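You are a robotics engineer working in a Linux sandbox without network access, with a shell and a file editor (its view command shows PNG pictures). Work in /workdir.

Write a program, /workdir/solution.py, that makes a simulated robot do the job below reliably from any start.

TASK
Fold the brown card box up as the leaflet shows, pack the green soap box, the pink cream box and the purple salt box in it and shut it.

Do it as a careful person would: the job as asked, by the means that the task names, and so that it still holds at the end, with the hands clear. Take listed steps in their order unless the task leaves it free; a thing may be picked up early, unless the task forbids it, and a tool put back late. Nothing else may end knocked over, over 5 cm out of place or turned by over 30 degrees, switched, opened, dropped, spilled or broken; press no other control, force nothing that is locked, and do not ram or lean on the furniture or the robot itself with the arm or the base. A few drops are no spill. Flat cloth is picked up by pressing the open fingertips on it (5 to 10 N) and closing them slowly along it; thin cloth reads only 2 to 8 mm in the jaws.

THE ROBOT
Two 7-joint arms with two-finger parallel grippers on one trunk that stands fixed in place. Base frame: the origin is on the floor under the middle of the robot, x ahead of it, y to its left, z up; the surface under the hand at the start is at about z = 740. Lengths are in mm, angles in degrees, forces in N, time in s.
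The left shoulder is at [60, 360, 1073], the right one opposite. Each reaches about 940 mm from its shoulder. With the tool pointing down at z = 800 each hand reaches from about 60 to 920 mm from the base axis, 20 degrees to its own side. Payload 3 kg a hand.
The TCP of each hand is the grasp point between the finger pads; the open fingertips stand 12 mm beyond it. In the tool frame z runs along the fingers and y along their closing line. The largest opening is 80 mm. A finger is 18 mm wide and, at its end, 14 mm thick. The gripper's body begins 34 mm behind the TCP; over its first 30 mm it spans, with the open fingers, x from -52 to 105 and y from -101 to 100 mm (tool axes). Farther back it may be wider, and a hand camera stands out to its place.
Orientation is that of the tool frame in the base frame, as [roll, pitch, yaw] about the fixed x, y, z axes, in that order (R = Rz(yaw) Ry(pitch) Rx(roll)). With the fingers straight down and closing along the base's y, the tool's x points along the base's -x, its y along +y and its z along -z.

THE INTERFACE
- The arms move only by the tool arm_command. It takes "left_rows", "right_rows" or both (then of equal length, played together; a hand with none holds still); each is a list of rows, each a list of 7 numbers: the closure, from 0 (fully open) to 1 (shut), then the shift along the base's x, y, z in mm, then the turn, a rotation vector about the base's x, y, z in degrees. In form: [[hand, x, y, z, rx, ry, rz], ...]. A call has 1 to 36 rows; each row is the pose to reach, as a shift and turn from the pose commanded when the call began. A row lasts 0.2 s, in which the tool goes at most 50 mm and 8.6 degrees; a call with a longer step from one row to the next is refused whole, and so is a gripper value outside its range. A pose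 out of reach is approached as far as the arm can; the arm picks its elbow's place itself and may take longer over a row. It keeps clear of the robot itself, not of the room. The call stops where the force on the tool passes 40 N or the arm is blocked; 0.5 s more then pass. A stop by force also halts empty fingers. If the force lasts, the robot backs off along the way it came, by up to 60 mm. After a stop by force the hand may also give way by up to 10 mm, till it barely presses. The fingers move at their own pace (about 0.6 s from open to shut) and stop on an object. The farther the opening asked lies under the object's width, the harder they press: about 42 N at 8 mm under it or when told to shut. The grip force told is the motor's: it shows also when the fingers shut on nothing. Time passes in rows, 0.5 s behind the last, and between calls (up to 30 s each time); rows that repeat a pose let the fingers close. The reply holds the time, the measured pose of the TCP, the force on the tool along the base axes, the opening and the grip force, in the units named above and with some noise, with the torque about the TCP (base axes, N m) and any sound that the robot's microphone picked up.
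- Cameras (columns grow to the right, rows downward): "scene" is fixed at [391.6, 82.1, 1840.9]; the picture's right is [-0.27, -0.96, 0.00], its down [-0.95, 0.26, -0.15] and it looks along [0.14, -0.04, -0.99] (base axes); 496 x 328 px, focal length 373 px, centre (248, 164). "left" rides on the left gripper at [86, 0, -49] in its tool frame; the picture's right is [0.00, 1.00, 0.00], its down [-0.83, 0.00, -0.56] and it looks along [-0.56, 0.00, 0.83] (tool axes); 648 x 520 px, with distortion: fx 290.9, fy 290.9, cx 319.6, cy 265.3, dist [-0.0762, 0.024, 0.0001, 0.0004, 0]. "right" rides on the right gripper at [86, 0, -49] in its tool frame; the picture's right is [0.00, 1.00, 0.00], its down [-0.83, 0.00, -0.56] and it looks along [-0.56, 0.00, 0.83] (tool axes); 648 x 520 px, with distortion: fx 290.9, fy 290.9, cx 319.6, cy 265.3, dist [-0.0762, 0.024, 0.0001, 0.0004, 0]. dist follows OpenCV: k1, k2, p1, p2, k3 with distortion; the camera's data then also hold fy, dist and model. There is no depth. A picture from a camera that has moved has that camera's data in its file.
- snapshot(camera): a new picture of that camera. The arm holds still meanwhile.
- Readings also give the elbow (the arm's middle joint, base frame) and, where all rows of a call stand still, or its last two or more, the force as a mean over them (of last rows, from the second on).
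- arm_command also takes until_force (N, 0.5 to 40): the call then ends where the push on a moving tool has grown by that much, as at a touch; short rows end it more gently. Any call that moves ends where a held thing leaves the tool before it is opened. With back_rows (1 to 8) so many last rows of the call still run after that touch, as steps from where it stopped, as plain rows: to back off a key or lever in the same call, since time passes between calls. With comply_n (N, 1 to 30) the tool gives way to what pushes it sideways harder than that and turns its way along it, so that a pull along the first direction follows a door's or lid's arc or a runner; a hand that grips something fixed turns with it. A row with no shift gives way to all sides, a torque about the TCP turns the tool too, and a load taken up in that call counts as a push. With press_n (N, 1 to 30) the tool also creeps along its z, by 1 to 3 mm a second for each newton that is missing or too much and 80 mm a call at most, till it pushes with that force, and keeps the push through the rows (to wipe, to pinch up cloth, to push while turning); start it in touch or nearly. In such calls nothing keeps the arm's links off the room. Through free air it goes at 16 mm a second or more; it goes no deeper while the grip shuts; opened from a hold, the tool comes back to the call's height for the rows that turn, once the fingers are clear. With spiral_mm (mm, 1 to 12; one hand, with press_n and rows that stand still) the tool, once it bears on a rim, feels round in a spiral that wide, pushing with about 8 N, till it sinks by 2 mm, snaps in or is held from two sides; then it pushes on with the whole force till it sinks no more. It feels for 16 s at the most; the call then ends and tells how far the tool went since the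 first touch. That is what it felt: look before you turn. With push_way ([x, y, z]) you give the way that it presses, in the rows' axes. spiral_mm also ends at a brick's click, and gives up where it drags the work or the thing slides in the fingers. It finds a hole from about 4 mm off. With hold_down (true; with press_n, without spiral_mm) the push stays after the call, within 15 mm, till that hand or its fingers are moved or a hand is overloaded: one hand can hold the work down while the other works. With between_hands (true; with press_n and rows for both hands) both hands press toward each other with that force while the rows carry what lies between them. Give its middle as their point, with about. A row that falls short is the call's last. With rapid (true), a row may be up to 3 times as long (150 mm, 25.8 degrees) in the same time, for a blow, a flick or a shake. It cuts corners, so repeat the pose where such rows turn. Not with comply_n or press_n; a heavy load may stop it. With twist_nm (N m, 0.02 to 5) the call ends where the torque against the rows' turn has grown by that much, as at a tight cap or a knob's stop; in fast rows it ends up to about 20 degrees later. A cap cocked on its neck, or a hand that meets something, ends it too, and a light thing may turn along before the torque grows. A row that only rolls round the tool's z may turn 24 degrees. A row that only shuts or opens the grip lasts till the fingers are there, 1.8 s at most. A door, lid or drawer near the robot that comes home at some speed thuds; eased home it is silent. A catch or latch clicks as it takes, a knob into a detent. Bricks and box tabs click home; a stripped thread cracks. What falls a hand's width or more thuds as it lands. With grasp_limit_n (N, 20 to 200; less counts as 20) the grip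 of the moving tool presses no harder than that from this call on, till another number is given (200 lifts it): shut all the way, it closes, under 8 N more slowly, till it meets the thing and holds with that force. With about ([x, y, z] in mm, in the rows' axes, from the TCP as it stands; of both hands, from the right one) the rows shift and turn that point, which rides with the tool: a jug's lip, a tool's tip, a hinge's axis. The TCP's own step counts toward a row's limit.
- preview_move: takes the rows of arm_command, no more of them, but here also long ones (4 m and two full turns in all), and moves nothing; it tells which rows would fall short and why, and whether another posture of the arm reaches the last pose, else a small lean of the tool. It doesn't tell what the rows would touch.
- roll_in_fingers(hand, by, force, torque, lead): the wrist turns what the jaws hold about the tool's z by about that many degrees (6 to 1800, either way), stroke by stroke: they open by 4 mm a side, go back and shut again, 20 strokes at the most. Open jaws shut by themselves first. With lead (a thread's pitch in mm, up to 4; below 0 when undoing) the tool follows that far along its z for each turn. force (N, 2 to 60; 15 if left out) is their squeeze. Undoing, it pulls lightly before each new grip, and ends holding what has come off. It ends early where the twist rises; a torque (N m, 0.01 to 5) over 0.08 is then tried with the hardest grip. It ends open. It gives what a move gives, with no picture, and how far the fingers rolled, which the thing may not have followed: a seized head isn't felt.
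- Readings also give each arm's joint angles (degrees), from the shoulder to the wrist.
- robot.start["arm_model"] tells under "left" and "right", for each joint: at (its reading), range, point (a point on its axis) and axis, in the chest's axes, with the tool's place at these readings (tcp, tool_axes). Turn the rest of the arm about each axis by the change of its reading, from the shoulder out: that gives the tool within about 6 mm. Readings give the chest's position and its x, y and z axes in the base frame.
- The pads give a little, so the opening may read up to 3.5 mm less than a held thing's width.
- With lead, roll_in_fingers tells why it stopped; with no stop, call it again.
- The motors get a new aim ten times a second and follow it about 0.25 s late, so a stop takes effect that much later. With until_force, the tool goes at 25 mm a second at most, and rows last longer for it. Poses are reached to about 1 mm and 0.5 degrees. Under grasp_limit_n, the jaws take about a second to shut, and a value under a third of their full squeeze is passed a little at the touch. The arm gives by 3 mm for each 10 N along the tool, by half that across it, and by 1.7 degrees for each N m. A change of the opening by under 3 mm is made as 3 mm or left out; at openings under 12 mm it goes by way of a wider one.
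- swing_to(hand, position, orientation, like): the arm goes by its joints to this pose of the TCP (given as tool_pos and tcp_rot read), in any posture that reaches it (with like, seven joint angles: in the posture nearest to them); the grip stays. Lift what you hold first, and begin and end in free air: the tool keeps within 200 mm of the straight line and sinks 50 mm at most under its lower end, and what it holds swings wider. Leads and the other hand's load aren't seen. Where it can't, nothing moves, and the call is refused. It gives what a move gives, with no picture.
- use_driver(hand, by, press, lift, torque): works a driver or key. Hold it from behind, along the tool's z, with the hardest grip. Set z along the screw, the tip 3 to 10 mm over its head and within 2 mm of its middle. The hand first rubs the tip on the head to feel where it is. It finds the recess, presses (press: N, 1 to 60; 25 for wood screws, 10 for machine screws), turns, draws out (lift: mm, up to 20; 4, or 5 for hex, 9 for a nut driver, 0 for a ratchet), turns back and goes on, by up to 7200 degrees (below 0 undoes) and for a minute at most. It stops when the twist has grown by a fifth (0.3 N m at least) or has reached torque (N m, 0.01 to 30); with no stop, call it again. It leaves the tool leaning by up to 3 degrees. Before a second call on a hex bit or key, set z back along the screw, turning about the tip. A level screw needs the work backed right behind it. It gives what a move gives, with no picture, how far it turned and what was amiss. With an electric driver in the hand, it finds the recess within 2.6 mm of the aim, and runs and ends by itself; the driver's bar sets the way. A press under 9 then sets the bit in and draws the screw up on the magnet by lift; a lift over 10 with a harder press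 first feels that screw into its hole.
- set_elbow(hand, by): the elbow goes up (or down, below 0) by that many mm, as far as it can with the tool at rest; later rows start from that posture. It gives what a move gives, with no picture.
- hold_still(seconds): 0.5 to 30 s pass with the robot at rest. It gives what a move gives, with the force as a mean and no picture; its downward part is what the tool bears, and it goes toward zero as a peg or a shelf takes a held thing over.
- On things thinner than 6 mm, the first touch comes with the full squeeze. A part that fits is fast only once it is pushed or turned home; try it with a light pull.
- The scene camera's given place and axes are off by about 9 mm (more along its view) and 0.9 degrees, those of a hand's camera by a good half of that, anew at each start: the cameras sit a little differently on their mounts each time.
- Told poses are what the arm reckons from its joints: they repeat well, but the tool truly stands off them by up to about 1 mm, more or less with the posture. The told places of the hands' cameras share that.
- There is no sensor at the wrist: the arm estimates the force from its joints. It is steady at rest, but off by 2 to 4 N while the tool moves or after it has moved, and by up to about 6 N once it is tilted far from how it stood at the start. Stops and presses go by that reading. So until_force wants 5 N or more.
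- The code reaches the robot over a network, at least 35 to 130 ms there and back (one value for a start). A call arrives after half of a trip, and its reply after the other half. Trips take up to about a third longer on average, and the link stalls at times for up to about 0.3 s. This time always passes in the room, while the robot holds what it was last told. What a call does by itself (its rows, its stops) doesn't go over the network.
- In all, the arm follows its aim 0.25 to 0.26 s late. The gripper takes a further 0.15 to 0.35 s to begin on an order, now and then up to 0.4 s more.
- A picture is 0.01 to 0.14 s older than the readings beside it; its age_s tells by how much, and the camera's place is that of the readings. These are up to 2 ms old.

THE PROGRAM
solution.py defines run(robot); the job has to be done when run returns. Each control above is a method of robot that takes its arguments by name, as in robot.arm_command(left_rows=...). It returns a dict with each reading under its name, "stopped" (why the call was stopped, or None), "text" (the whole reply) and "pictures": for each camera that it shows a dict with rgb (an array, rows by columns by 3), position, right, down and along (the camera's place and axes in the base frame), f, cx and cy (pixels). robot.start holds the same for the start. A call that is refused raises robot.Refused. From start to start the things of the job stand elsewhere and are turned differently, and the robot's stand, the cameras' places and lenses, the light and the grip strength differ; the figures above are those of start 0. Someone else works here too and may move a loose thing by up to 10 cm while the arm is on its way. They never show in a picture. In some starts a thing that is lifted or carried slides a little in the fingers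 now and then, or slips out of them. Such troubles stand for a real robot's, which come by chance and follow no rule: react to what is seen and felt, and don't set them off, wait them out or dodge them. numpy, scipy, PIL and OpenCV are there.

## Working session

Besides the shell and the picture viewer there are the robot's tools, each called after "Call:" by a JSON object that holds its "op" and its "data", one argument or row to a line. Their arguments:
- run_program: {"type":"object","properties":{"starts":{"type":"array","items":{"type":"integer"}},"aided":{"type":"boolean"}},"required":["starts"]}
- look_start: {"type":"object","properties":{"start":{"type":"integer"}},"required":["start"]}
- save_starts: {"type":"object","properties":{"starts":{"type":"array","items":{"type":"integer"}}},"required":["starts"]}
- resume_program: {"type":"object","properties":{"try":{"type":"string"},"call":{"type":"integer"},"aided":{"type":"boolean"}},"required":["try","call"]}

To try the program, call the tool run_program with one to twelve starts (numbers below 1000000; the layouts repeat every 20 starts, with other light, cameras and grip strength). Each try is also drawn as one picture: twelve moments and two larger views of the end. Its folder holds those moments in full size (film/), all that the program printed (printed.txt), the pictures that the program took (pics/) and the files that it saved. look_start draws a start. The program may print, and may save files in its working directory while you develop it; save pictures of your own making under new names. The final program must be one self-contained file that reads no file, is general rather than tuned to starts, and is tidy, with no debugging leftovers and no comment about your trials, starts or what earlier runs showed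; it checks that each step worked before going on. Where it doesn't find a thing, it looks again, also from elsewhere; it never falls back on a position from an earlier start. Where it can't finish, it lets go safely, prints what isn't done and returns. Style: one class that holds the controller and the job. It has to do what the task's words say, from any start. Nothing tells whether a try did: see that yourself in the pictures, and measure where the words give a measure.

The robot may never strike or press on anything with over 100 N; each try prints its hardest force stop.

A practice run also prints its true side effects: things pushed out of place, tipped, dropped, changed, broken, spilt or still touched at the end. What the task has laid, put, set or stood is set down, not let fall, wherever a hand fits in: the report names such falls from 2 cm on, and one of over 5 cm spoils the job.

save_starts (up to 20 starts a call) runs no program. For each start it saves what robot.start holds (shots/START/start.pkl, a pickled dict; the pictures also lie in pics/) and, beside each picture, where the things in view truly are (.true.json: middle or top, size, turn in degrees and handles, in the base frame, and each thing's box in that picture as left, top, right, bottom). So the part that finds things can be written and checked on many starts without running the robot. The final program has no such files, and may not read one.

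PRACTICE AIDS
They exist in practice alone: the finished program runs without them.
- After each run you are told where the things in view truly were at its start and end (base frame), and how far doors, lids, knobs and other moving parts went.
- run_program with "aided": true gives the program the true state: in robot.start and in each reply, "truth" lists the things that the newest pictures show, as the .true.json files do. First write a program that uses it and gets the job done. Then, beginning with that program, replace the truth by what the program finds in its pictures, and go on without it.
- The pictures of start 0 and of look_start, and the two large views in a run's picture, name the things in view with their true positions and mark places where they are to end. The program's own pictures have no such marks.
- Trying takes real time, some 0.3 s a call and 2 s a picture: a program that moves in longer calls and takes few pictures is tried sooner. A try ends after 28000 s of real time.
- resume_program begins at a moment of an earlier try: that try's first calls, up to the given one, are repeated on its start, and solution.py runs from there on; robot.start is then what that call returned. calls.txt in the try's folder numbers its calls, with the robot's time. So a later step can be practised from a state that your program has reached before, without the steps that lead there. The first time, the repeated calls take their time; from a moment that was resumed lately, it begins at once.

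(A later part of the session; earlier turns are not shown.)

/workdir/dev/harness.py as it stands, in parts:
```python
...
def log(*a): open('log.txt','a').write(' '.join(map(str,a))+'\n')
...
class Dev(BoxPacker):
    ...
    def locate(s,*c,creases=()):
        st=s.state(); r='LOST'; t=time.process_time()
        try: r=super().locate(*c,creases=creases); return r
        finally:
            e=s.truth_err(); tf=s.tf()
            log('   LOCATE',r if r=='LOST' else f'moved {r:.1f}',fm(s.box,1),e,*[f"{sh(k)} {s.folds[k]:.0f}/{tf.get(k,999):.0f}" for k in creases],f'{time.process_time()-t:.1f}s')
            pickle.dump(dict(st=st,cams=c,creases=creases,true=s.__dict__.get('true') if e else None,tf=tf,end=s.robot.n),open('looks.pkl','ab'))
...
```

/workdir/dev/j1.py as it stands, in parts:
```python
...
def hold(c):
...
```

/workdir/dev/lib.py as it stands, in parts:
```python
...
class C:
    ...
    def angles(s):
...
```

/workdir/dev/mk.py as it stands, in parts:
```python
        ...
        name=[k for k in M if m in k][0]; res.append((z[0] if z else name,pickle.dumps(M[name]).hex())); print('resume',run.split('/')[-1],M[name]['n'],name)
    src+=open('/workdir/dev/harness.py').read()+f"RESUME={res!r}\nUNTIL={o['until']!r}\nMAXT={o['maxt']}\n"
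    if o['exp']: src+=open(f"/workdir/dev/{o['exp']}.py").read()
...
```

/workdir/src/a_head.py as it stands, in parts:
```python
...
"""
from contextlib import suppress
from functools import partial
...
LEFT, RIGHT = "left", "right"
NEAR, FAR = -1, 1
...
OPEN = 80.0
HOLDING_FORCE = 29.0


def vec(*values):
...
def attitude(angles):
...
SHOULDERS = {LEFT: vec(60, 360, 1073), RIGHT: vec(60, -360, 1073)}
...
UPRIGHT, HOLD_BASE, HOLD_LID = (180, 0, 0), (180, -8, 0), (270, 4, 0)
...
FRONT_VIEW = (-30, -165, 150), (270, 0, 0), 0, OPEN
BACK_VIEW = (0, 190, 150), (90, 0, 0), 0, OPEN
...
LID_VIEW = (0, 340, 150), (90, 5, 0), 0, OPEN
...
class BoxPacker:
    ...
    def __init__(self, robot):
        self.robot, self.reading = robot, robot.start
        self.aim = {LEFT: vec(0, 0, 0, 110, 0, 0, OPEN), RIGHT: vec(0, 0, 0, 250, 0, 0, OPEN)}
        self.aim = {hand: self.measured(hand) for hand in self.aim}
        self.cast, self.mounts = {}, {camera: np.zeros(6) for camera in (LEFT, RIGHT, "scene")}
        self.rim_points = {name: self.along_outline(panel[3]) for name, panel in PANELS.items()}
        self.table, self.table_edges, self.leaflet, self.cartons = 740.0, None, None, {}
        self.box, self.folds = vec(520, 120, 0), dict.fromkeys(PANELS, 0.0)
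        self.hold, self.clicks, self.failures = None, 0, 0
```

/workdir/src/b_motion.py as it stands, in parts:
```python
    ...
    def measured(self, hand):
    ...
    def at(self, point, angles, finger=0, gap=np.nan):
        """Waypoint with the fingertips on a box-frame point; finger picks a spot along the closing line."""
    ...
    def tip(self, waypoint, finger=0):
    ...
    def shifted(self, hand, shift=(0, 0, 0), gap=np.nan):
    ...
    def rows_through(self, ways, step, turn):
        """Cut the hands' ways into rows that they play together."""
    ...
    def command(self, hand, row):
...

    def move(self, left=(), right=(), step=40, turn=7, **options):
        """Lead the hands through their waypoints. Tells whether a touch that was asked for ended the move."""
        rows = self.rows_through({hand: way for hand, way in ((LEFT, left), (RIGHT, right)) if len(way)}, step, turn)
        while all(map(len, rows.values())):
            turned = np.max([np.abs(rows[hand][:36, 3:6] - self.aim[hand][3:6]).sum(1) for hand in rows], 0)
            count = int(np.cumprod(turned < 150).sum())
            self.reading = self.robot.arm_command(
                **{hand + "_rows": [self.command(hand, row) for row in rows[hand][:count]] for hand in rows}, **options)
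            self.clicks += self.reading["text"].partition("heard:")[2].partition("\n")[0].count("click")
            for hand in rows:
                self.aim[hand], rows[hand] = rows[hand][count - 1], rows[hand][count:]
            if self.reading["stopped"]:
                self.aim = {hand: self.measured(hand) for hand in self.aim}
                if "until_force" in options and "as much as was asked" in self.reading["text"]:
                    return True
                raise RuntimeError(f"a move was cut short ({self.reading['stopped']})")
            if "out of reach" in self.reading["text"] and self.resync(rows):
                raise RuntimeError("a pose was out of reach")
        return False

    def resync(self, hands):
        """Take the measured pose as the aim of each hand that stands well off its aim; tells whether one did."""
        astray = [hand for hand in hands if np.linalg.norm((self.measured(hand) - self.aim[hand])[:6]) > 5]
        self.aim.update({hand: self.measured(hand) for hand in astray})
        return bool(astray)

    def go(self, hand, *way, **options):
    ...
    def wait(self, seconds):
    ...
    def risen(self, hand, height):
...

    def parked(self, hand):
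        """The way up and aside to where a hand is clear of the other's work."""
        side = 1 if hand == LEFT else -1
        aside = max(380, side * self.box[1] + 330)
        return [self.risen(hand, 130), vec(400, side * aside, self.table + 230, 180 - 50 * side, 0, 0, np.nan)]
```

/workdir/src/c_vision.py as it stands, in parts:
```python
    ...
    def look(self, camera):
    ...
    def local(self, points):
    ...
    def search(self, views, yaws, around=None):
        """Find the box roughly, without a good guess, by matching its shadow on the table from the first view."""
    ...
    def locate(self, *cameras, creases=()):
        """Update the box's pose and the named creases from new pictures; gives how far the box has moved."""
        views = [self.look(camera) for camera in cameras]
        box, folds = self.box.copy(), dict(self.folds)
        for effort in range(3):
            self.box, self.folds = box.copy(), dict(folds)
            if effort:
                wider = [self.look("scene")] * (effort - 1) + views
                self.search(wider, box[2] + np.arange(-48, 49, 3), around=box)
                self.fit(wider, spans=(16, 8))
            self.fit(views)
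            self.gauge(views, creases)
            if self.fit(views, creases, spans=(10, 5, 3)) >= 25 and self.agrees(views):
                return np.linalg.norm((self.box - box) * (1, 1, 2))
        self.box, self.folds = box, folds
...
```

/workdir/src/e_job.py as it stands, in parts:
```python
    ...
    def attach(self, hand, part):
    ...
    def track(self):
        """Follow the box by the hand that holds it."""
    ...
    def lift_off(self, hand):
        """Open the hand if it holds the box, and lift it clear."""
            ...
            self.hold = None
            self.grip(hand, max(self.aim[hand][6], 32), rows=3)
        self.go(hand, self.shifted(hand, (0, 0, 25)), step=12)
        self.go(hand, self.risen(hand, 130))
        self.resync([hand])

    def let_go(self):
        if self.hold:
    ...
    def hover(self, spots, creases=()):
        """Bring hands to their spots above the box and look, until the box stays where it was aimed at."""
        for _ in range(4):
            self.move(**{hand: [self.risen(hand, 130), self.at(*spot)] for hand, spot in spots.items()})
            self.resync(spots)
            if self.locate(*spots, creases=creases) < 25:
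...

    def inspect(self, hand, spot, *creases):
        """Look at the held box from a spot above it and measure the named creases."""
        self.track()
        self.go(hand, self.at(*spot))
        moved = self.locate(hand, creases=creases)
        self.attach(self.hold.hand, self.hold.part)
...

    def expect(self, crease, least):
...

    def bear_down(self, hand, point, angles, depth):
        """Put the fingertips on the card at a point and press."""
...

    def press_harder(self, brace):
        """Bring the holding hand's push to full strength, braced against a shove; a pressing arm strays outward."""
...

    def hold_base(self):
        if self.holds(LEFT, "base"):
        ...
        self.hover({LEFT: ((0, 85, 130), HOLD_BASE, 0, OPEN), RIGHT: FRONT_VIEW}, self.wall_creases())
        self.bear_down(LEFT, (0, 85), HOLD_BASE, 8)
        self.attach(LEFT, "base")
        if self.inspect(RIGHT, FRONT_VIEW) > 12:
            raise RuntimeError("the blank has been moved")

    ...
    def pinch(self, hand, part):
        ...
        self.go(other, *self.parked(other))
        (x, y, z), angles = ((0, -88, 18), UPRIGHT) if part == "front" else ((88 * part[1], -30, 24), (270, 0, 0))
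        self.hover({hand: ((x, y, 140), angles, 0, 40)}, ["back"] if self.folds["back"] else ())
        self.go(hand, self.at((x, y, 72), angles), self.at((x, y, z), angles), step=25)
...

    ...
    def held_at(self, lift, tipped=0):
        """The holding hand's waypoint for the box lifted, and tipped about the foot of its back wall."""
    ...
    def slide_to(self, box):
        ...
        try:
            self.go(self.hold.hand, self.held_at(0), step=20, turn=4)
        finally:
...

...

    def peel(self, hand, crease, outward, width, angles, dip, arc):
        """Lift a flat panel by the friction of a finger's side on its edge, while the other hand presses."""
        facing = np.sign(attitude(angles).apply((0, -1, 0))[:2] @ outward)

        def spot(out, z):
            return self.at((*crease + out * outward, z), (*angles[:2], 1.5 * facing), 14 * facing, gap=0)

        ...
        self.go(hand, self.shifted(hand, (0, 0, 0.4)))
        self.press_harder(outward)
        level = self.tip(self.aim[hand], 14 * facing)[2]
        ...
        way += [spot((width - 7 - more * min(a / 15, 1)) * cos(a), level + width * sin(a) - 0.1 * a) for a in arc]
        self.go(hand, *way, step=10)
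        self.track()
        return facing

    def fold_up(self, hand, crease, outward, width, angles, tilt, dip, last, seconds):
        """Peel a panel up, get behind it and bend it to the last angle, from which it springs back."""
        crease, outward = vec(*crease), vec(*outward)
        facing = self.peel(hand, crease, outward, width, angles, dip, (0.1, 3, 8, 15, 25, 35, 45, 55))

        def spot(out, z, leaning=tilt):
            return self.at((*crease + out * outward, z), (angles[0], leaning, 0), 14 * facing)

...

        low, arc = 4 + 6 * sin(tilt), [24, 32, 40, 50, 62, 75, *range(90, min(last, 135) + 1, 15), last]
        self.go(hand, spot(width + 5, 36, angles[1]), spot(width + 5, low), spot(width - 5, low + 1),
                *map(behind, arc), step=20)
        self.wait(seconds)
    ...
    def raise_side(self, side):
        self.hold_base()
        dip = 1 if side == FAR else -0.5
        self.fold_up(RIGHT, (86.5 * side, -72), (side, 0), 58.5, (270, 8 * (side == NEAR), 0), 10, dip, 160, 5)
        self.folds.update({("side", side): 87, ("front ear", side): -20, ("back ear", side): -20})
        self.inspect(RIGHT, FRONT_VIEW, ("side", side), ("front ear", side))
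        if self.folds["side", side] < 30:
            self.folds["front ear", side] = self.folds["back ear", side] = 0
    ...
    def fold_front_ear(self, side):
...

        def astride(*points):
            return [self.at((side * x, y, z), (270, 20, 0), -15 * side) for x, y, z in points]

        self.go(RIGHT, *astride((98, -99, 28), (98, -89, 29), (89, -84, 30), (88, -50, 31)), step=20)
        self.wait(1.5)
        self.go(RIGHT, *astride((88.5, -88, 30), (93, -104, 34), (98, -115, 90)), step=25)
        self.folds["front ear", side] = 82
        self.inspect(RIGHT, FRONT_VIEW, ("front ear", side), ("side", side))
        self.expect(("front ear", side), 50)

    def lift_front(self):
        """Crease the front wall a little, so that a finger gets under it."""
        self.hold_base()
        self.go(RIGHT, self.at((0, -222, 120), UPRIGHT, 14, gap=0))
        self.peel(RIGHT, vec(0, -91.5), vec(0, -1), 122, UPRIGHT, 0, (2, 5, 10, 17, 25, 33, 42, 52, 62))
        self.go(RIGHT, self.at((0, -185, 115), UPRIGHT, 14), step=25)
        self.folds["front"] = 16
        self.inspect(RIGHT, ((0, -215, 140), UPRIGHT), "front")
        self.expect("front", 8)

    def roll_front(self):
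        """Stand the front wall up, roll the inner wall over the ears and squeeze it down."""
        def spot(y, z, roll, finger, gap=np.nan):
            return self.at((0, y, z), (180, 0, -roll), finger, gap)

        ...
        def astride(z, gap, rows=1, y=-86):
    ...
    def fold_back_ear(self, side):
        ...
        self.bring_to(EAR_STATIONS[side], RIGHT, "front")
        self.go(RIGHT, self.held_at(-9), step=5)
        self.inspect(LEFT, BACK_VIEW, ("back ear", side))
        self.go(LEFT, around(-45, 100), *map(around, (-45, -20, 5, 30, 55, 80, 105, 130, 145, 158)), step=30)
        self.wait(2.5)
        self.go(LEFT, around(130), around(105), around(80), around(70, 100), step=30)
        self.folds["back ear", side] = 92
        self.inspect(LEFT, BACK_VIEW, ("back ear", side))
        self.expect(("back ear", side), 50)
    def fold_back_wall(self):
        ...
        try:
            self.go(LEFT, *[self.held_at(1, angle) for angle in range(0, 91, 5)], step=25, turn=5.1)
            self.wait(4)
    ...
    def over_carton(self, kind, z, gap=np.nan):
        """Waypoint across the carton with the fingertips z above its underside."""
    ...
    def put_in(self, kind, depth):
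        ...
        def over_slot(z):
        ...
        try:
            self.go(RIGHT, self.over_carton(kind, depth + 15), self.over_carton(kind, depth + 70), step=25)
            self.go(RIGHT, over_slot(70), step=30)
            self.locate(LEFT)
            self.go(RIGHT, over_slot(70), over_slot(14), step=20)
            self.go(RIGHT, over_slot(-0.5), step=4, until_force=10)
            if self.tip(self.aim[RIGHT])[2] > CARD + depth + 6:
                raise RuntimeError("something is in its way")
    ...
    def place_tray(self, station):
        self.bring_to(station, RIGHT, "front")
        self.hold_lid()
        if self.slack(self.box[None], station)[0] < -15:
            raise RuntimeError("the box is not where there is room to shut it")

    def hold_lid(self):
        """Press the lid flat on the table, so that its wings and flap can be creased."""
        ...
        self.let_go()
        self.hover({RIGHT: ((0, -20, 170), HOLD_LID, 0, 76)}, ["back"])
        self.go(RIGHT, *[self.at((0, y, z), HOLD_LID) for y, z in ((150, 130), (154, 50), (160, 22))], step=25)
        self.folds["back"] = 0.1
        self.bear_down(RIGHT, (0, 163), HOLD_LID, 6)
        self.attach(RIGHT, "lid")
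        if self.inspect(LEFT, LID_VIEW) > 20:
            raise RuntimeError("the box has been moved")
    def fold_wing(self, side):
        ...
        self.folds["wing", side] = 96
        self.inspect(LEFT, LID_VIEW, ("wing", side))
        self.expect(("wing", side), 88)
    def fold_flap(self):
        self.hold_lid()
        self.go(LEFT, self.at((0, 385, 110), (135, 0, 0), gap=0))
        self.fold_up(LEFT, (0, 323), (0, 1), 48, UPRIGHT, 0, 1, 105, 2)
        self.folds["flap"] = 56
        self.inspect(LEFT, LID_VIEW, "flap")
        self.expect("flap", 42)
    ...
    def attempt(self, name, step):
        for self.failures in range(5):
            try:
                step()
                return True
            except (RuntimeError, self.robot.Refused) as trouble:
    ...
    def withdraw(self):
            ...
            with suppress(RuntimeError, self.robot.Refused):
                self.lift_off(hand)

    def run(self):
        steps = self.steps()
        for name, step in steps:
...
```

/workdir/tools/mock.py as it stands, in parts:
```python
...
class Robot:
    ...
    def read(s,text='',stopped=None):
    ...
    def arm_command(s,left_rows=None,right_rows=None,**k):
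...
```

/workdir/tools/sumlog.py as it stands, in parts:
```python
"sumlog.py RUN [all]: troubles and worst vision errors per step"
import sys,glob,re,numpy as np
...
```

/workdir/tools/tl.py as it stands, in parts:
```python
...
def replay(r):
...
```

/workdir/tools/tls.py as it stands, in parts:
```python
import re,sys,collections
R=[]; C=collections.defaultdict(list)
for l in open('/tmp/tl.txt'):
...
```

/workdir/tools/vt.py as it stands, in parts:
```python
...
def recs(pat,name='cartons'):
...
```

```bash
cd /workdir; cat > tools/jl.py <<'E'
"jl.py RUN..: calls with a wrist near its singularity or a joint near its end"
import sys,glob,re,json,numpy as np
R=np.array([[-164,164],[-99,99],[-164,164],[6,174],[-164,164],[-33,179],[-209,119]])
for g in sys.argv[1:]:
  for r in sorted(glob.glob(f'/workdir/runs/{g}*')):
    step={}; cur=None; box=''
    for l in open(r+'/log.txt'):
        if l.startswith('---'): cur=' '.join(l.split()[1:-2])
        if 'LOCATE moved' in l: box=l.split()[3]
        if l[0].isdigit(): step[int(l.split()[0])]=(cur,box)
    W={}
    for n,L,Rt in map(json.loads,open(r+'/joints.txt')):
        for h,j in (('L',L),('R',Rt)):
            if abs(j[4])>70 or j[5]<3 or j[3]>168:
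                k=(step[n][0][-14:],h); w=W.setdefault(k,[0,99,0,step[n][1]]); w[0]=max(w[0],abs(j[4])); w[1]=min(w[1],j[5]); w[2]=max(w[2],j[3])
    print(r[-11:],*[f"[{k[0]} {k[1]} {w[0]:.0f},{w[1]:.0f},{w[2]:.0f} @{','.join(f'{float(x):.0f}' for x in w[3].split(',') if x)}]" for k,w in list(W.items())[:4]])
E
python tools/jl.py 049 051 | cut -c1-230
```

```text
049_start21 [near front ear R 72,17,125 @526,201,-16] [ inner wall in R 25,-12,136 @527,201,-16] [ the near wing L 59,-3,152 @549,-139,-0] [shut the lid R 72,38,137 @540,-145,-5]
049_start22 [near front ear R 121,2,137 @498,118,-1] [ inner wall in R 26,0,130 @499,118,-1] [ the near wing L 81,-4,153 @537,-120,-0] [shut the lid R 71,35,138 @531,-127,-4]
049_start23 [near front ear R 83,5,128 @511,199,-6] [ inner wall in R 20,-2,133 @512,199,-6] [ the near wing L 62,-1,151 @550,-139,-0]
049_start24
049_start25 [near front ear R 121,-1,134 @519,120,1] [ the near wing L 84,8,150 @545,-140,1]
049_start26 [near front ear R 75,11,127 @474,238,-6] [ inner wall in R 21,-6,134 @474,239,-6] [ the near wing L 79,-3,152 @549,-138,0]
049_start27
049_start30 [near front ear R 124,0,136 @509,118,2] [ the near wing L 80,7,150 @548,-138,0]
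049_start31 [ inner wall in R 21,-18,139 @413,279,-12] [ the near wing L 123,17,157 @511,-200,16] [d the far wing L 112,67,146 @510,-202,14] [fold the flap L 98,70,149 @514,-200,15]
049_start33
049_start37 [near front ear R 110,15,140 @438,159,-1] [ inner wall in R 37,-6,143 @438,158,-1] [pink cream box R 14,2,161 @485,124,-19]
049_start39 [near front ear R 113,16,143 @452,118,-5] [ inner wall in R 40,-11,148 @453,118,-5] [ the near wing L 50,-14,157 @441,-259,-5]
051_start41 [ inner wall in R 22,-12,137 @524,198,-16]
051_start44 [near front ear R 111,-1,133 @498,157,-1] [ inner wall in R 21,1,126 @501,157,-1]
051_start47 [ inner wall in R 18,-8,134 @558,178,-16]
051_start51
051_start52 [near front ear R 92,9,132 @504,162,-10] [ inner wall in R 29,-8,140 @505,163,-10]
051_start53 [near front ear R 90,5,130 @558,139,-11] [ inner wall in R 20,-3,135 @561,139,-11]
051_start54 [near front ear R 108,10,139 @465,139,-6] [ inner wall in R 39,-9,144 @466,139,-6] [shut the lid L 66,-10,123 @491,-164,6]
051_start55
051_start56 [near front ear R 159,-33,143 @439,120,-5]
051_start57 [the first side R 16,1,157 @440,47,21]
051_start58 [near front ear R 114,4,135 @469,161,1] [ inner wall in R 26,-1,139 @470,160,1] [pink cream box R 22,2,162 @467,83,-14] [shut the lid L 94,3,121 @489,-143,6]
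051_start59 [near front ear R 112,14,143 @450,118,-6] [ inner wall in R 45,-11,148 @450,118,-5]
```

```bash
cd /workdir/runs; grep -A26 'pack the purple' 051_start53/log.txt | cut -c1-170; cd ../tools; python peels.py 051 | cut -c1-200
```

```text
--- pack the purple salt box (call 229)
230 [381] seek:916 R 288.3,-192.8,111.0 F-1,1,2 g64.9 
231 [381] seek:923 snap right
   CARTON 5 811,-100,740 local 289.4,-194.9,0.0 yaw 46 h22 mis 0.13 err -0.1,0.5 0.4
232 [383] pack:944 R 289.3,-194.7,38.8 F-1,-1,1 g64.9 
233 [385] pack:945 R 289.1,-195.2,13.6 F-2,-1,2 g64.9 
234 [388] pack:947 R 289.4,-195.2,14.1 F-1,0,1 g44.4 
235 [389] put_in:963 R 288.8,-195.4,83.3 F-1,0,-1 g44.4 purple@810,-99,820,46,0 
236 [393] put_in:964 R 36.2,30.8,86.7 F-1,-0,-1 g44.0 purple@602,169,818,-10,0 
237 [393] locate:454 snap left
   LOCATE moved 0.1 561.3,144.4,-10.4 err -0.6,-0.7,0.4 0.1s
238 [395] put_in:966 R 36.0,31.1,31.3 F0,0,0 g44.0 purple@602,169,763,-10,0 
239 [396] put_in:967 R 36.5,31.6,22.2 F-1,0,3 g44.0 purple@602,169,754,-10,0 TOUCH
240 [398] put_in:973 R 35.8,30.8,87.0 F-1,0,-0 g44.0 purple@602,169,819,-10,0 
241 [401] put_in:975 R 289.1,-195.5,38.1 F-2,0,1 g44.0 purple@810,-100,770,46,0 
242 [403] put_in:976 R 289.6,-195.3,19.1 F-0,-0,1 g44.0 purple@811,-99,751,47,0 TOUCH
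243 [405] put_in:977 R 288.5,-195.2,19.2 F-1,-1,1 g50.2 
244 [406] put_in:978 R 288.8,-195.7,109.8 F-0,-0,1 g50.2 
245 [406] locate:454 snap left
   LOCATE moved 0.3 561.6,144.5,-10.4 err -0.1,-1.6,0.4 0.1s
246 [408] seek:916 R 288.5,-195.5,110.1 F-1,-0,1 g65.1 
247 [408] seek:923 snap right
   CARTON 5 809,-99,740 local 287.6,-195.0,0.0 yaw 47 h22 mis 0.11 err -0.6,-0.2 -0.0
248 [409] pack:944 R 286.9,-195.2,37.8 F-1,1,0 g57.2 
249 [411] pack:945 R 286.6,-195.6,12.7 F-1,0,1 g57.2 
250 [414] pack:947 R 286.9,-195.5,13.2 F-1,0,2 g44.4 purple@809,-98,751,47,0 
251 [415] put_in:963 R 286.8,-195.2,83.1 F-1,-0,0 g44.4 purple@809,-98,821,47,0 Traceback (most recent call last):
  File "/workdir/tools/peels.py", line 14, in <module>
    R.append((st,f"{n:3s} {st:12s} err {err:14s} touch {t[1].split(',')[2]:4s} lvl {g(a,W)[1]:18s} hold {g(a,H) and g(a,H)[2]:10s}->{g(b,H) and g(b,H)[2]!s:9s} {' '.join(re.findall(r'(?:s[NF]|w[NF]|front|flap)=[-0-9]+',b))} mv {mv and mv[1]}"))
                                                                                                        ^^^^^^^^^^^^^^^^^^^^^^^^^^
TypeError: unsupported format string passed to NoneType.__format__
```

```bash
cd /workdir; python - <<'E'
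import re
def sub(f,a,b,n=1):
    s=open(f).read(); assert s.count(a)==n,(f,a,s.count(a)); open(f,'w').write(s.replace(a,b))
A,B,C,D,J=['src/'+x for x in('a_head.py','b_motion.py','c_vision.py','d_room.py','e_job.py')]
sub(A,'HOLDING_FORCE = 29.0\n','HOLDING_FORCE, PEELING_FORCE = 19.0, 26.0\n')
sub(A,'self.hold, self.clicks, self.failures = None, 0, 0','self.hold, self.bending, self.clicks, self.failures = None, [], 0, 0')
s=open(B).read()
i=s.index('    def move(self'); j=s.index('    def resync')
s=s[:i]+'''    def move(self, left=(), right=(), step=40, turn=7, carrying=False, roughly=False, **options):
        """Lead the hands through their waypoints. Tells whether a touch that was asked for ended the move.

        Card that leaves the fingers matters only when carrying, and falling short does not when going roughly.
        """
        rows = self.rows_through({hand: way for hand, way in ((LEFT, left), (RIGHT, right)) if len(way)}, step, turn)
        while all(map(len, rows.values())):
            turned = np.max([np.abs(rows[hand][:36, 3:6] - self.aim[hand][3:6]).sum(1) for hand in rows], 0)
            count = int(np.cumprod(turned < 150).sum())
            self.reading = self.robot.arm_command(
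                **{hand + "_rows": [self.command(hand, row) for row in rows[hand][:count]] for hand in rows}, **options)
            stopped, text = self.reading["stopped"], self.reading["text"]
            self.clicks += text.partition("heard:")[2].partition("\\n")[0].count("click")
            if stopped and (row := re.search(r"in row (\\d+)", text)):
                count = max(int(row[1]) - 1, 1)
            for hand in rows:
                self.aim[hand], rows[hand] = rows[hand][count - 1], rows[hand][count:]
            if stopped:
                self.aim = {hand: self.measured(hand) for hand in self.aim}
                if "until_force" in options and "as much as was asked" in text:
                    return True
                if carrying or "left the tool" not in text:
                    raise RuntimeError(f"a move was cut short ({stopped})")
                rows = self.rows_through({hand: way for hand, way in rows.items() if len(way)} or rows, step, turn)
            elif "out of reach" in text and self.resync(rows):
                if not roughly:
                    raise RuntimeError("a pose was out of reach")
                break
        return False

'''+s[j:]
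s=s.replace('''                rows = self.rows_through({hand: way for hand, way in rows.items() if len(way)} or rows, step, turn)
''','''                rows = self.rows_through(rows, step, turn)
''')
s=s.replace('''    def parked(self''','''    def untwist(self, hand):
        """Turn a wrist that has gone over to its flipped posture back, high above the table."""
        if abs(self.reading[hand + "_joint angles"][4]) > 130 and self.tip(self.aim[hand])[2] > 110:
            spot = self.parked(hand)[-1]
            self.reading = self.robot.swing_to(
                hand=hand, position=spot[:3].tolist(), orientation=[180.0, 0.0, (spot[3] + 180) % 360 - 180],
                like=list(self.robot.start[hand + "_joint angles"]))
            self.aim[hand][3] = spot[3]
            self.aim[hand] = self.measured(hand)

    def parked(self''')
open(B,'w').write(s)
sub(A,'from contextlib import suppress','import re\nfrom contextlib import suppress')
sub(C,'''        views = [self.look(camera) for camera in cameras]
        box, folds''','''        views, creases = [self.look(camera) for camera in cameras], list(dict.fromkeys([*self.bending, *creases]))
        box, folds''')
sub(J,'''        self.go(hand, self.risen(hand, 130))
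        self.resync([hand])

    def let_go''','''        self.go(hand, self.risen(hand, 130), roughly=True)
        self.resync([hand])

    def let_go''')
sub(J,'''        self.go(hand, self.shifted(hand, (0, 0, 25)), step=12)
''','''        self.go(hand, self.shifted(hand, (0, 0, 25)), step=12, roughly=True)
''')
sub(J,"for hand, spot in spots.items()})\n","for hand, spot in spots.items()}, roughly=True)\n")
sub(J,'''        self.go(hand, self.at(*spot))
        moved''','''        self.go(hand, self.at(*spot), roughly=True)
        self.untwist(hand)
        moved''')
s=open(J).read()
i=s.index('    def bear_down'); j=s.index('    def hold_base')
s=s[:i]+'''    def bear_down(self, hand, part, point, angles):
        """Hold a panel by putting the fingertips on it at a point and pressing."""
        self.go(hand, self.at((*point, 9), angles), step=25)
        if not self.go(hand, self.at((*point, -3), angles), step=3, until_force=7):
            raise RuntimeError("no card was felt under the fingers")
        self.press(hand, HOLDING_FORCE)
        self.attach(hand, part)

    def press(self, hand, force, brace=(0, 0)):
        """Bring a hand's downward push to this force, braced against a shove; a pressing arm strays outward."""
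        inward = (self.local(SHOULDERS[hand]) - self.tip(self.aim[hand]))[:2]
        for share in (1, 0):
            depth = (force - self.reading[hand + "_ft_force"][2]) / 2.6
            if share or abs(depth) > 1:
                shift = share * vec(*brace) + 0.25 * depth * inward / np.linalg.norm(inward)
                self.go(hand, self.shifted(hand, (*shift, -depth)), step=4)

'''+s[j:]
open(J,'w').write(s)
sub(J,'''        self.bear_down(LEFT, (0, 85), HOLD_BASE, 8)
        self.attach(LEFT, "base")
''','''        self.bear_down(LEFT, "base", (0, 85), HOLD_BASE)
''')
sub(J,'''        self.bear_down(RIGHT, (0, 163), HOLD_LID, 6)
        self.attach(RIGHT, "lid")
''','''        self.bear_down(RIGHT, "lid", (0, 163), HOLD_LID)
''')
sub(J,'self.press_harder(outward)','self.press(self.hold.hand, PEELING_FORCE, outward)')
sub(J,'''def peel(self, hand, crease, outward, width, angles, dip, arc):
        """Lift a flat panel by the friction of a finger's side on its edge, while the other hand presses."""''',
'''def peel(self, hand, crease, outward, width, angles, dip, arc, away):
        """Lift a flat panel by the friction of a finger's side on its edge, and draw the finger away from it."""''')
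sub(J,'''        self.go(hand, *way, step=10)
        self.track()
        return facing''','''        self.go(hand, *way, step=10)
        self.go(hand, spot(*away), step=22)
        self.press(self.hold.hand, HOLDING_FORCE, -outward)
        self.track()
        return facing''')
sub(J,'dip, (0.1, 3, 8, 15, 25, 35, 45, 55))','dip, (0.1, 3, 8, 15, 25, 35, 45, 55), (width + 5, 36))')
sub(J,'''        def spot(out, z, leaning=tilt):
            return self.at((*crease + out * outward, z), (angles[0], leaning, 0), 14 * facing)''','''        def spot(out, z):
            return self.at((*crease + out * outward, z), (angles[0], tilt, 0), 14 * facing)''')
sub(J,'''        self.go(hand, spot(width + 5, 36, angles[1]), spot(width + 5, low), spot(width - 5, low + 1),
                *map(behind, arc), step=20)''','''        self.go(hand, spot(width + 5, low), spot(width - 5, low + 1), *map(behind, arc), step=20)''')
sub(J,'''        dip = 1 if side == FAR else -0.5
''','''        self.bending, dip = [("side", side), ("front ear", side), ("back ear", side)], 1 if side == FAR else -0.5
''')
sub(J,'''        self.inspect(RIGHT, FRONT_VIEW, ("side", side), ("front ear", side))
''','''        self.inspect(RIGHT, FRONT_VIEW)
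''')
sub(J,'''        self.track()
        swing = [''','''        self.bending = [("front ear", side), ("side", side)]
        self.track()
        swing = [''')
sub(J,'''        def astride(*points):
            return [self.at((side * x, y, z), (270, 20, 0), -15 * side) for x, y, z in points]

        self.go(RIGHT, *astride((98, -99, 28), (98, -89, 29), (89, -84, 30), (88, -50, 31)), step=20)
        self.wait(1.5)
        self.go(RIGHT, *astride((88.5, -88, 30), (93, -104, 34), (98, -115, 90)), step=25)
        self.folds["front ear", side] = 82
        self.inspect(RIGHT, FRONT_VIEW, ("front ear", side), ("side", side))''','''        def astride(*points):
            return [self.at((side * x, y, z), (270, tilt, 0), -15 * side) for x, y, z, tilt in points]

        self.go(RIGHT, *astride((98, -101, 28, 8), (98, -91, 29, 10), (89, -85, 30, 14), (88, -50, 31, 20)), step=20)
        self.wait(1.5)
        self.go(RIGHT, *astride((88.5, -88, 30, 16), (93, -106, 34, 12), (98, -115, 90, 8)), step=25)
        self.folds["front ear", side] = 82
        self.inspect(RIGHT, FRONT_VIEW)''')
s=open(J).read()
i=s.index('    def lift_front'); j=s.index('    def roll_front')
s=s[:i]+'''    def lift_front(self):
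        """Crease the front wall a little, so that a finger can push it up."""
        self.hold_base()
        self.bending = ["front"]
        for _ in range(3):
            self.go(RIGHT, self.at((0, -222, 120), UPRIGHT, 14, gap=0))
            self.peel(RIGHT, vec(0, -91.5), vec(0, -1), 122, UPRIGHT, 0, (2, 5, 10, 17, 25, 33, 42, 52, 62), (94, 115))
            self.folds["front"] = 14
            self.inspect(RIGHT, ((0, -215, 140), UPRIGHT))
            if self.folds["front"] > 13.5:
                return
        self.expect("front", 11)

'''+s[j:]
open(J,'w').write(s)
sub(J,'''        self.hold_base()
        self.track()
        self.go(RIGHT, spot(-222, 140''','''        self.hold_base()
        self.bending = ["front", "top"]
        self.track()
        self.go(RIGHT, spot(-222, 140''')
sub(J,'''        (x, y, z), angles = ((0, -88, 18), UPRIGHT) if part == "front" else ((88 * part[1], -30, 24), (270, 0, 0))
''','''        depth = 28 if self.folds["back"] else 18  # packed cartons lie behind the front wall
        (x, y, z), angles = ((0, -88, depth), UPRIGHT) if part == "front" else ((88 * part[1], -30, 24), (270, 0, 0))
''')
sub(J,'self.go(self.hold.hand, self.held_at(0), step=20, turn=4)','self.go(self.hold.hand, self.held_at(0), step=20, turn=4, carrying=True)')
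sub(J,'for angle in range(0, 91, 5)], step=25, turn=5.1)','for angle in range(0, 91, 5)], step=25, turn=5.1, carrying=True)')
sub(J,'self.over_carton(kind, depth + 70), step=25)','self.over_carton(kind, depth + 70), step=25, carrying=True)')
sub(J,'self.go(RIGHT, over_slot(70), step=30)','self.go(RIGHT, over_slot(70), step=30, carrying=True)')
sub(J,'over_slot(14), step=20)','over_slot(14), step=20, carrying=True)')
sub(J,'CARD + depth + 6:','CARD + depth + 12:')
sub(J,'''        self.go(RIGHT, self.held_at(-9), step=5)
        self.inspect(LEFT, BACK_VIEW, ("back ear", side))''','''        self.go(RIGHT, self.held_at(-9), step=5)
        self.bending = [("back ear", side)]
        self.inspect(LEFT, BACK_VIEW)''')
sub(J,'''        self.folds["back ear", side] = 92
        self.inspect(LEFT, BACK_VIEW, ("back ear", side))''','''        self.folds["back ear", side] = 92
        self.inspect(LEFT, BACK_VIEW)''')
sub(J,'''        self.hover({RIGHT: ((0, -20, 170), HOLD_LID, 0, 76)}, ["back"])''','''        self.hover({RIGHT: ((0, -20, 170), HOLD_LID, 0, 76), LEFT: ((0, 340, 230), *LID_VIEW[1:])}, ["back"])''')
sub(J,'''        self.hold_lid()
        self.fold_up(LEFT, (81.7''','''        self.hold_lid()
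        self.bending = [("wing", side)]
        self.fold_up(LEFT, (81.7''')
sub(J,'self.inspect(LEFT, LID_VIEW, ("wing", side))','self.inspect(LEFT, LID_VIEW)')
sub(J,'''        self.go(LEFT, self.at((0, 385, 110)''','''        self.bending = ["flap"]
        self.go(LEFT, self.at((0, 385, 110)''')
sub(J,'self.inspect(LEFT, LID_VIEW, "flap")','self.inspect(LEFT, LID_VIEW)')
sub(J,'''    def inspect(self, hand, spot, *creases):
        """Look at the held box from a spot above it and measure the named creases."""''','''    def inspect(self, hand, spot):
        """Look at the held box from a spot above it, which measures the creases that are being bent."""''')
sub(J,'moved = self.locate(hand, creases=creases)','moved = self.locate(hand)')
sub(J,'''        for self.failures in range(5):
            try:
                step()
                return True''','''        self.bending = []
        for failures in range(5):
            self.failures = failures
            try:
                step()
                return True''')
sub(J,'''                self.lift_off(hand)

    def run''','''                self.lift_off(hand)
                self.untwist(hand)

    def run''')
sub('dev/harness.py','''for k in creases],f''','''for k in dict.fromkeys([*s.bending,*creases])],f''')
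E
cat tools/mock.py | head -70; grep -h -o 'stopped.*' runs/051_start44/log.txt | head -2
```

```text
"dry run of the whole job with perfect arms and no pictures"
from vt import *
import arms
class Robot:
    class Refused(Exception): pass
    def __init__(s):
        s.q={LEFT:[vec(590,272,1007),attitude((180,0,0)),80.],RIGHT:[vec(490,-185,1048),attitude((180,0,0)),80.]}; s.t=0; s.n=0; s.start=s.read(); s.worst={}
    def read(s,text='',stopped=None):
        o=dict(t=s.t,text=text,stopped=stopped)
        for h,(p,R,g) in s.q.items(): o.update({h+'_tool_pos':p.tolist(),h+'_tcp_rot':R.as_euler('xyz',degrees=True).tolist(),h+'_finger_gap':g,h+'_ft_force':[0,0,3]})
        return o
    def hold_still(s,seconds): s.t+=seconds; return s.read()
    def arm_command(s,left_rows=None,right_rows=None,**k):
        json.dumps([left_rows,right_rows,k],allow_nan=False); s.n+=1; q0={h:list(v) for h,v in s.q.items()}; rows={h:r for h,r in ((LEFT,left_rows),(RIGHT,right_rows)) if r}
        n={len(r) for r in rows.values()}; assert len(n)==1 and 1<=max(n)<=36; s.t+=0.6
        for i in range(max(n)):
            s.t+=0.2
            for h,r in rows.items():
                p=q0[h][0]+r[i][1:4]; R=Rotation.from_rotvec(r[i][4:],degrees=True)*q0[h][1]
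                assert np.linalg.norm(p-s.q[h][0])<=50 and (R*s.q[h][1].inv()).magnitude()<=np.radians(8.6) and 0<=r[i][0]<=1
                s.q[h]=[p,R,max(80*(1-r[i][0]),s.P.width())]
            if CHECK and i%2==0 or i==max(n)-1:
                Q=[np.r_[p,(e:=R.as_euler('xyz',degrees=True))[2],e[1],e[0]-180] for p,R,g in s.q.values()]
                if CHECK:
                    d,a,b=arms.gap(*Q); w=s.worst.setdefault(s.step,[999,999,0,999]); w[0]=min(w[0],d); w[1]=min(w[1],a['d'],b['d']); w[2]=max(w[2],a['d'],b['d'])
                    if s.P.leaflet is not None: w[3]=min(w[3],*[s.P.clearance(p+R.apply(HAND+(0,0,12)),[]).min() for p,R,g in s.q.values()])
            if 'until_force' in k and s.q[h][0][2]<(757 if 'lid' in s.step or 'side' in s.step and k['until_force']==7 else 753): return s.read('as much as was asked','stopped')
        return s.read('heard: click, click' if 'lock' in s.step else '')
class M(BoxPacker):
    def survey(s):
        s.__dict__.update({k:v for k,v in pickle.loads(pickle.dumps(s.st)).items() if k not in('aim','reading')})
        s.move([vec(480,s.box[1]+200,940,180,0,0,80)],[vec(480,s.box[1]-170,940,180,0,0,80)])
    def width(s):
        for k,c in CARTONS.items():
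            if c[0] in s.robot.step: return c[1][1]
        return 9.2
    def locate(s,*c,creases=()): return 0
    def look(s,c): pass
    def seek(s,k): s.known=s.cartons[k]; s.known.misfit=0; return super().seek(k)
    def find_carton(s,v,k): return s.known
    def attempt(s,name,step): s.robot.step=name; return super().attempt(name,step)
CHECK=len(sys.argv)>1
S=pickle.load(open('/workdir/view/states.pkl','rb'))
for name,st in S.items():
    if CHECK and name.split('start')[1] not in sys.argv[1:]: continue
    r=Robot(); p=M(r); r.P=p; p.st=st; p.run(); print(name,round(r.t),r.n)
    if CHECK: print(' | '.join(f"{k.replace('the ','')[:18]} "+'/'.join(f'{x:.0f}' for x in w) for k,w in r.worst.items() if w[0]<10 or w[1]<240 or w[2]>700 or w[3]<20))
    else: break
stopped in row 7 (right hand): the held thing left the tool; the commanded pose is now the measured one
stopped in row 7 (right hand): the held thing left the tool; the commanded pose is now the measured one)
```

```bash
cd /workdir; python - <<'E'
def sub(f,a,b,n=1):
    s=open(f).read(); assert s.count(a)==n,(f,a,s.count(a)); open(f,'w').write(s.replace(a,b))
B,J='src/b_motion.py','src/e_job.py'
s=open(B).read()
i=s.index('    def untwist'); j=s.index('    def parked')
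s=s[:i]+'''    def untwist(self, hand):
        """Turn a wrist that has flipped over back, away from the box; tells whether it had."""
        joints, spot = self.reading[hand + "_joint angles"], self.parked(hand)[-1]
        if abs(joints[4]) < 90 or joints[5] > 0 or self.tip(self.aim[hand])[2] < 100:
            return False
        self.reading = self.robot.swing_to(hand=hand, position=spot[:3].tolist(), like=list(self.robot.start[hand + "_joint angles"]),
                                           orientation=attitude(spot[3:6]).as_euler("xyz", degrees=True).tolist())
        self.aim[hand][3] = spot[3]
        self.aim[hand] = self.measured(hand)
        return True

'''+s[j:]
open(B,'w').write(s)
sub(J,'''        self.untwist(hand)
        moved''','''        if self.untwist(hand):
            self.go(hand, self.at(*spot), roughly=True)
        moved''')
sub('tools/mock.py',"h+'_ft_force':[0,0,3]","h+'_ft_force':[0,0,22],h+'_joint angles':[0,0,0,120,0,50,0]")
sub('tools/mock.py',"def locate(s,*c,creases=()): return 0","def locate(s,*c,creases=()): return 0")
E
python dev/mk.py dev maxt=7 && cd tools && python mock.py | tail -5; cat tl.py | head -40
```

```text
The box is folded, packed and shut.
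045_start0 449 240
"replay locates: tl.py RUN [start:end ...] (all: table of margins)"
from vt import *
class R(BoxPacker):
    def look(s,c):
        if s.q and s.q[0].endswith(c+'.png'): v=view(s,s.q.pop(0))
        else: raise KeyError
        s.V.append(v); return v
    def agrees(s,views):
        seen = np.concatenate([view.classes[cv2.erode(s.silhouette(view), np.ones((7, 7))) > 0] for view in views])
        s.info.append(f"n{s.last} bare {(seen==TABLE).sum()/max(1,(seen==BROWN).sum()):.4f}"); s.ims=[overlay(s,v) for v in views]; return super().agrees(views)
    def fit(s,*a,**k):
        s.last=super().fit(*a,**k); s.ims=[overlay(s,v) for v in a[0]]; s.ns.append(s.last); return s.last
def replay(r):
    b=R(SimpleNamespace(start={h+k:[0,0,0] for h in (LEFT,RIGHT) for k in ('_tcp_rot','_tool_pos')})); b.__dict__.update(r['st'])
    P=picmap(r['run']); b.q=[f for n,f in P.items() if r['st']['n']<n<=r['end']]; b.V=[]; b.info=[]; b.ns=[]
    try: b.res=f"{b.locate(*r['cams'],creases=r['creases']):.1f}"
    except (RuntimeError,KeyError): b.res='LOST'
    return b
if __name__=='__main__':
    ims=[]
    for r in recs(sys.argv[1],'looks'):
        key=f"{r['run'].split('start')[1]}:{r['end']}"
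        if key not in sys.argv[2:] and 'all' not in sys.argv: continue
        b=replay(r); e=b.box-r['true'] if r['true'] is not None else None
        print(key,b.res,b.ns,b.info,e,[f"{k} {b.folds[k]:.0f}/{r['tf'].get(k,999):.0f}" for k in r['creases']])
        if 'all' not in sys.argv: ims+=b.ims[-1:]
    if ims: sheet(ims,2,0.9)
```

```bash
cd /workdir/tools; cat > t7.py <<'E'
from tl import *
B={'57':[("side",-1),("front ear",-1),("back ear",-1)],'55':[("side",-1),("front ear",-1),("back ear",-1)],'51':[("front ear",1),("side",1)],'44':['front','top']}
for k,bend in B.items():
    n=0
    for r in recs(f'051_start{k}','looks'):
        if r['st'].get('troubles',0) and n<2:
            n+=1; r['st']['bending']=bend; b=replay(r); e=b.box-r['true'] if r['true'] is not None else None
            print(k,r['end'],b.res,b.ns,b.info,e,[f"{c} {b.folds[c]:.0f}/{r['tf'].get(c,999):.0f}" for c in bend])
E
python t7.py
```

```text
57 34 22.9 [205, 269] ['n269 bare 0.0000'] [ 0.5  1.1 -0.4] ["('side', -1) 72/72", "('front ear', -1) -0/-1", "('back ear', -1) -0/-1"]
57 43 23.2 [196, 262] ['n262 bare 0.0000'] [ 0.7  1.1 -0.3] ["('side', -1) 72/72", "('front ear', -1) 0/-1", "('back ear', -1) -0/-1"]
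55 35 22.4 [307, 375] ['n375 bare 0.0000'] [ 0.3  0.7 -0. ] ["('side', -1) 73/73", "('front ear', -1) -1/-2", "('back ear', -1) -2/-2"]
55 44 22.4 [305, 367] ['n367 bare 0.0000'] [ 0.4  0.7 -0. ] ["('side', -1) 73/73", "('front ear', -1) -1/-2", "('back ear', -1) -2/-2"]
51 76 10.1 [266, 309] ['n309 bare 0.0037'] [0.2 0.4 0.1] ["('front ear', 1) 84/84", "('side', 1) 88/88"]
51 85 10.4 [240, 292] ['n292 bare 0.0039'] [0.7 0.7 0.1] ["('front ear', 1) 82/84", "('side', 1) 88/88"]
44 103 25.5 [35, 133] ['n133 bare 0.0012'] [ 1.   1.6 -0.5] ['front 51/51', 'top 83/56']
44 106 0.3 [211, 258] ['n258 bare 0.0040'] [-0.6  2.7 -0.1] ['front 50/51', 'top 83/56']
```

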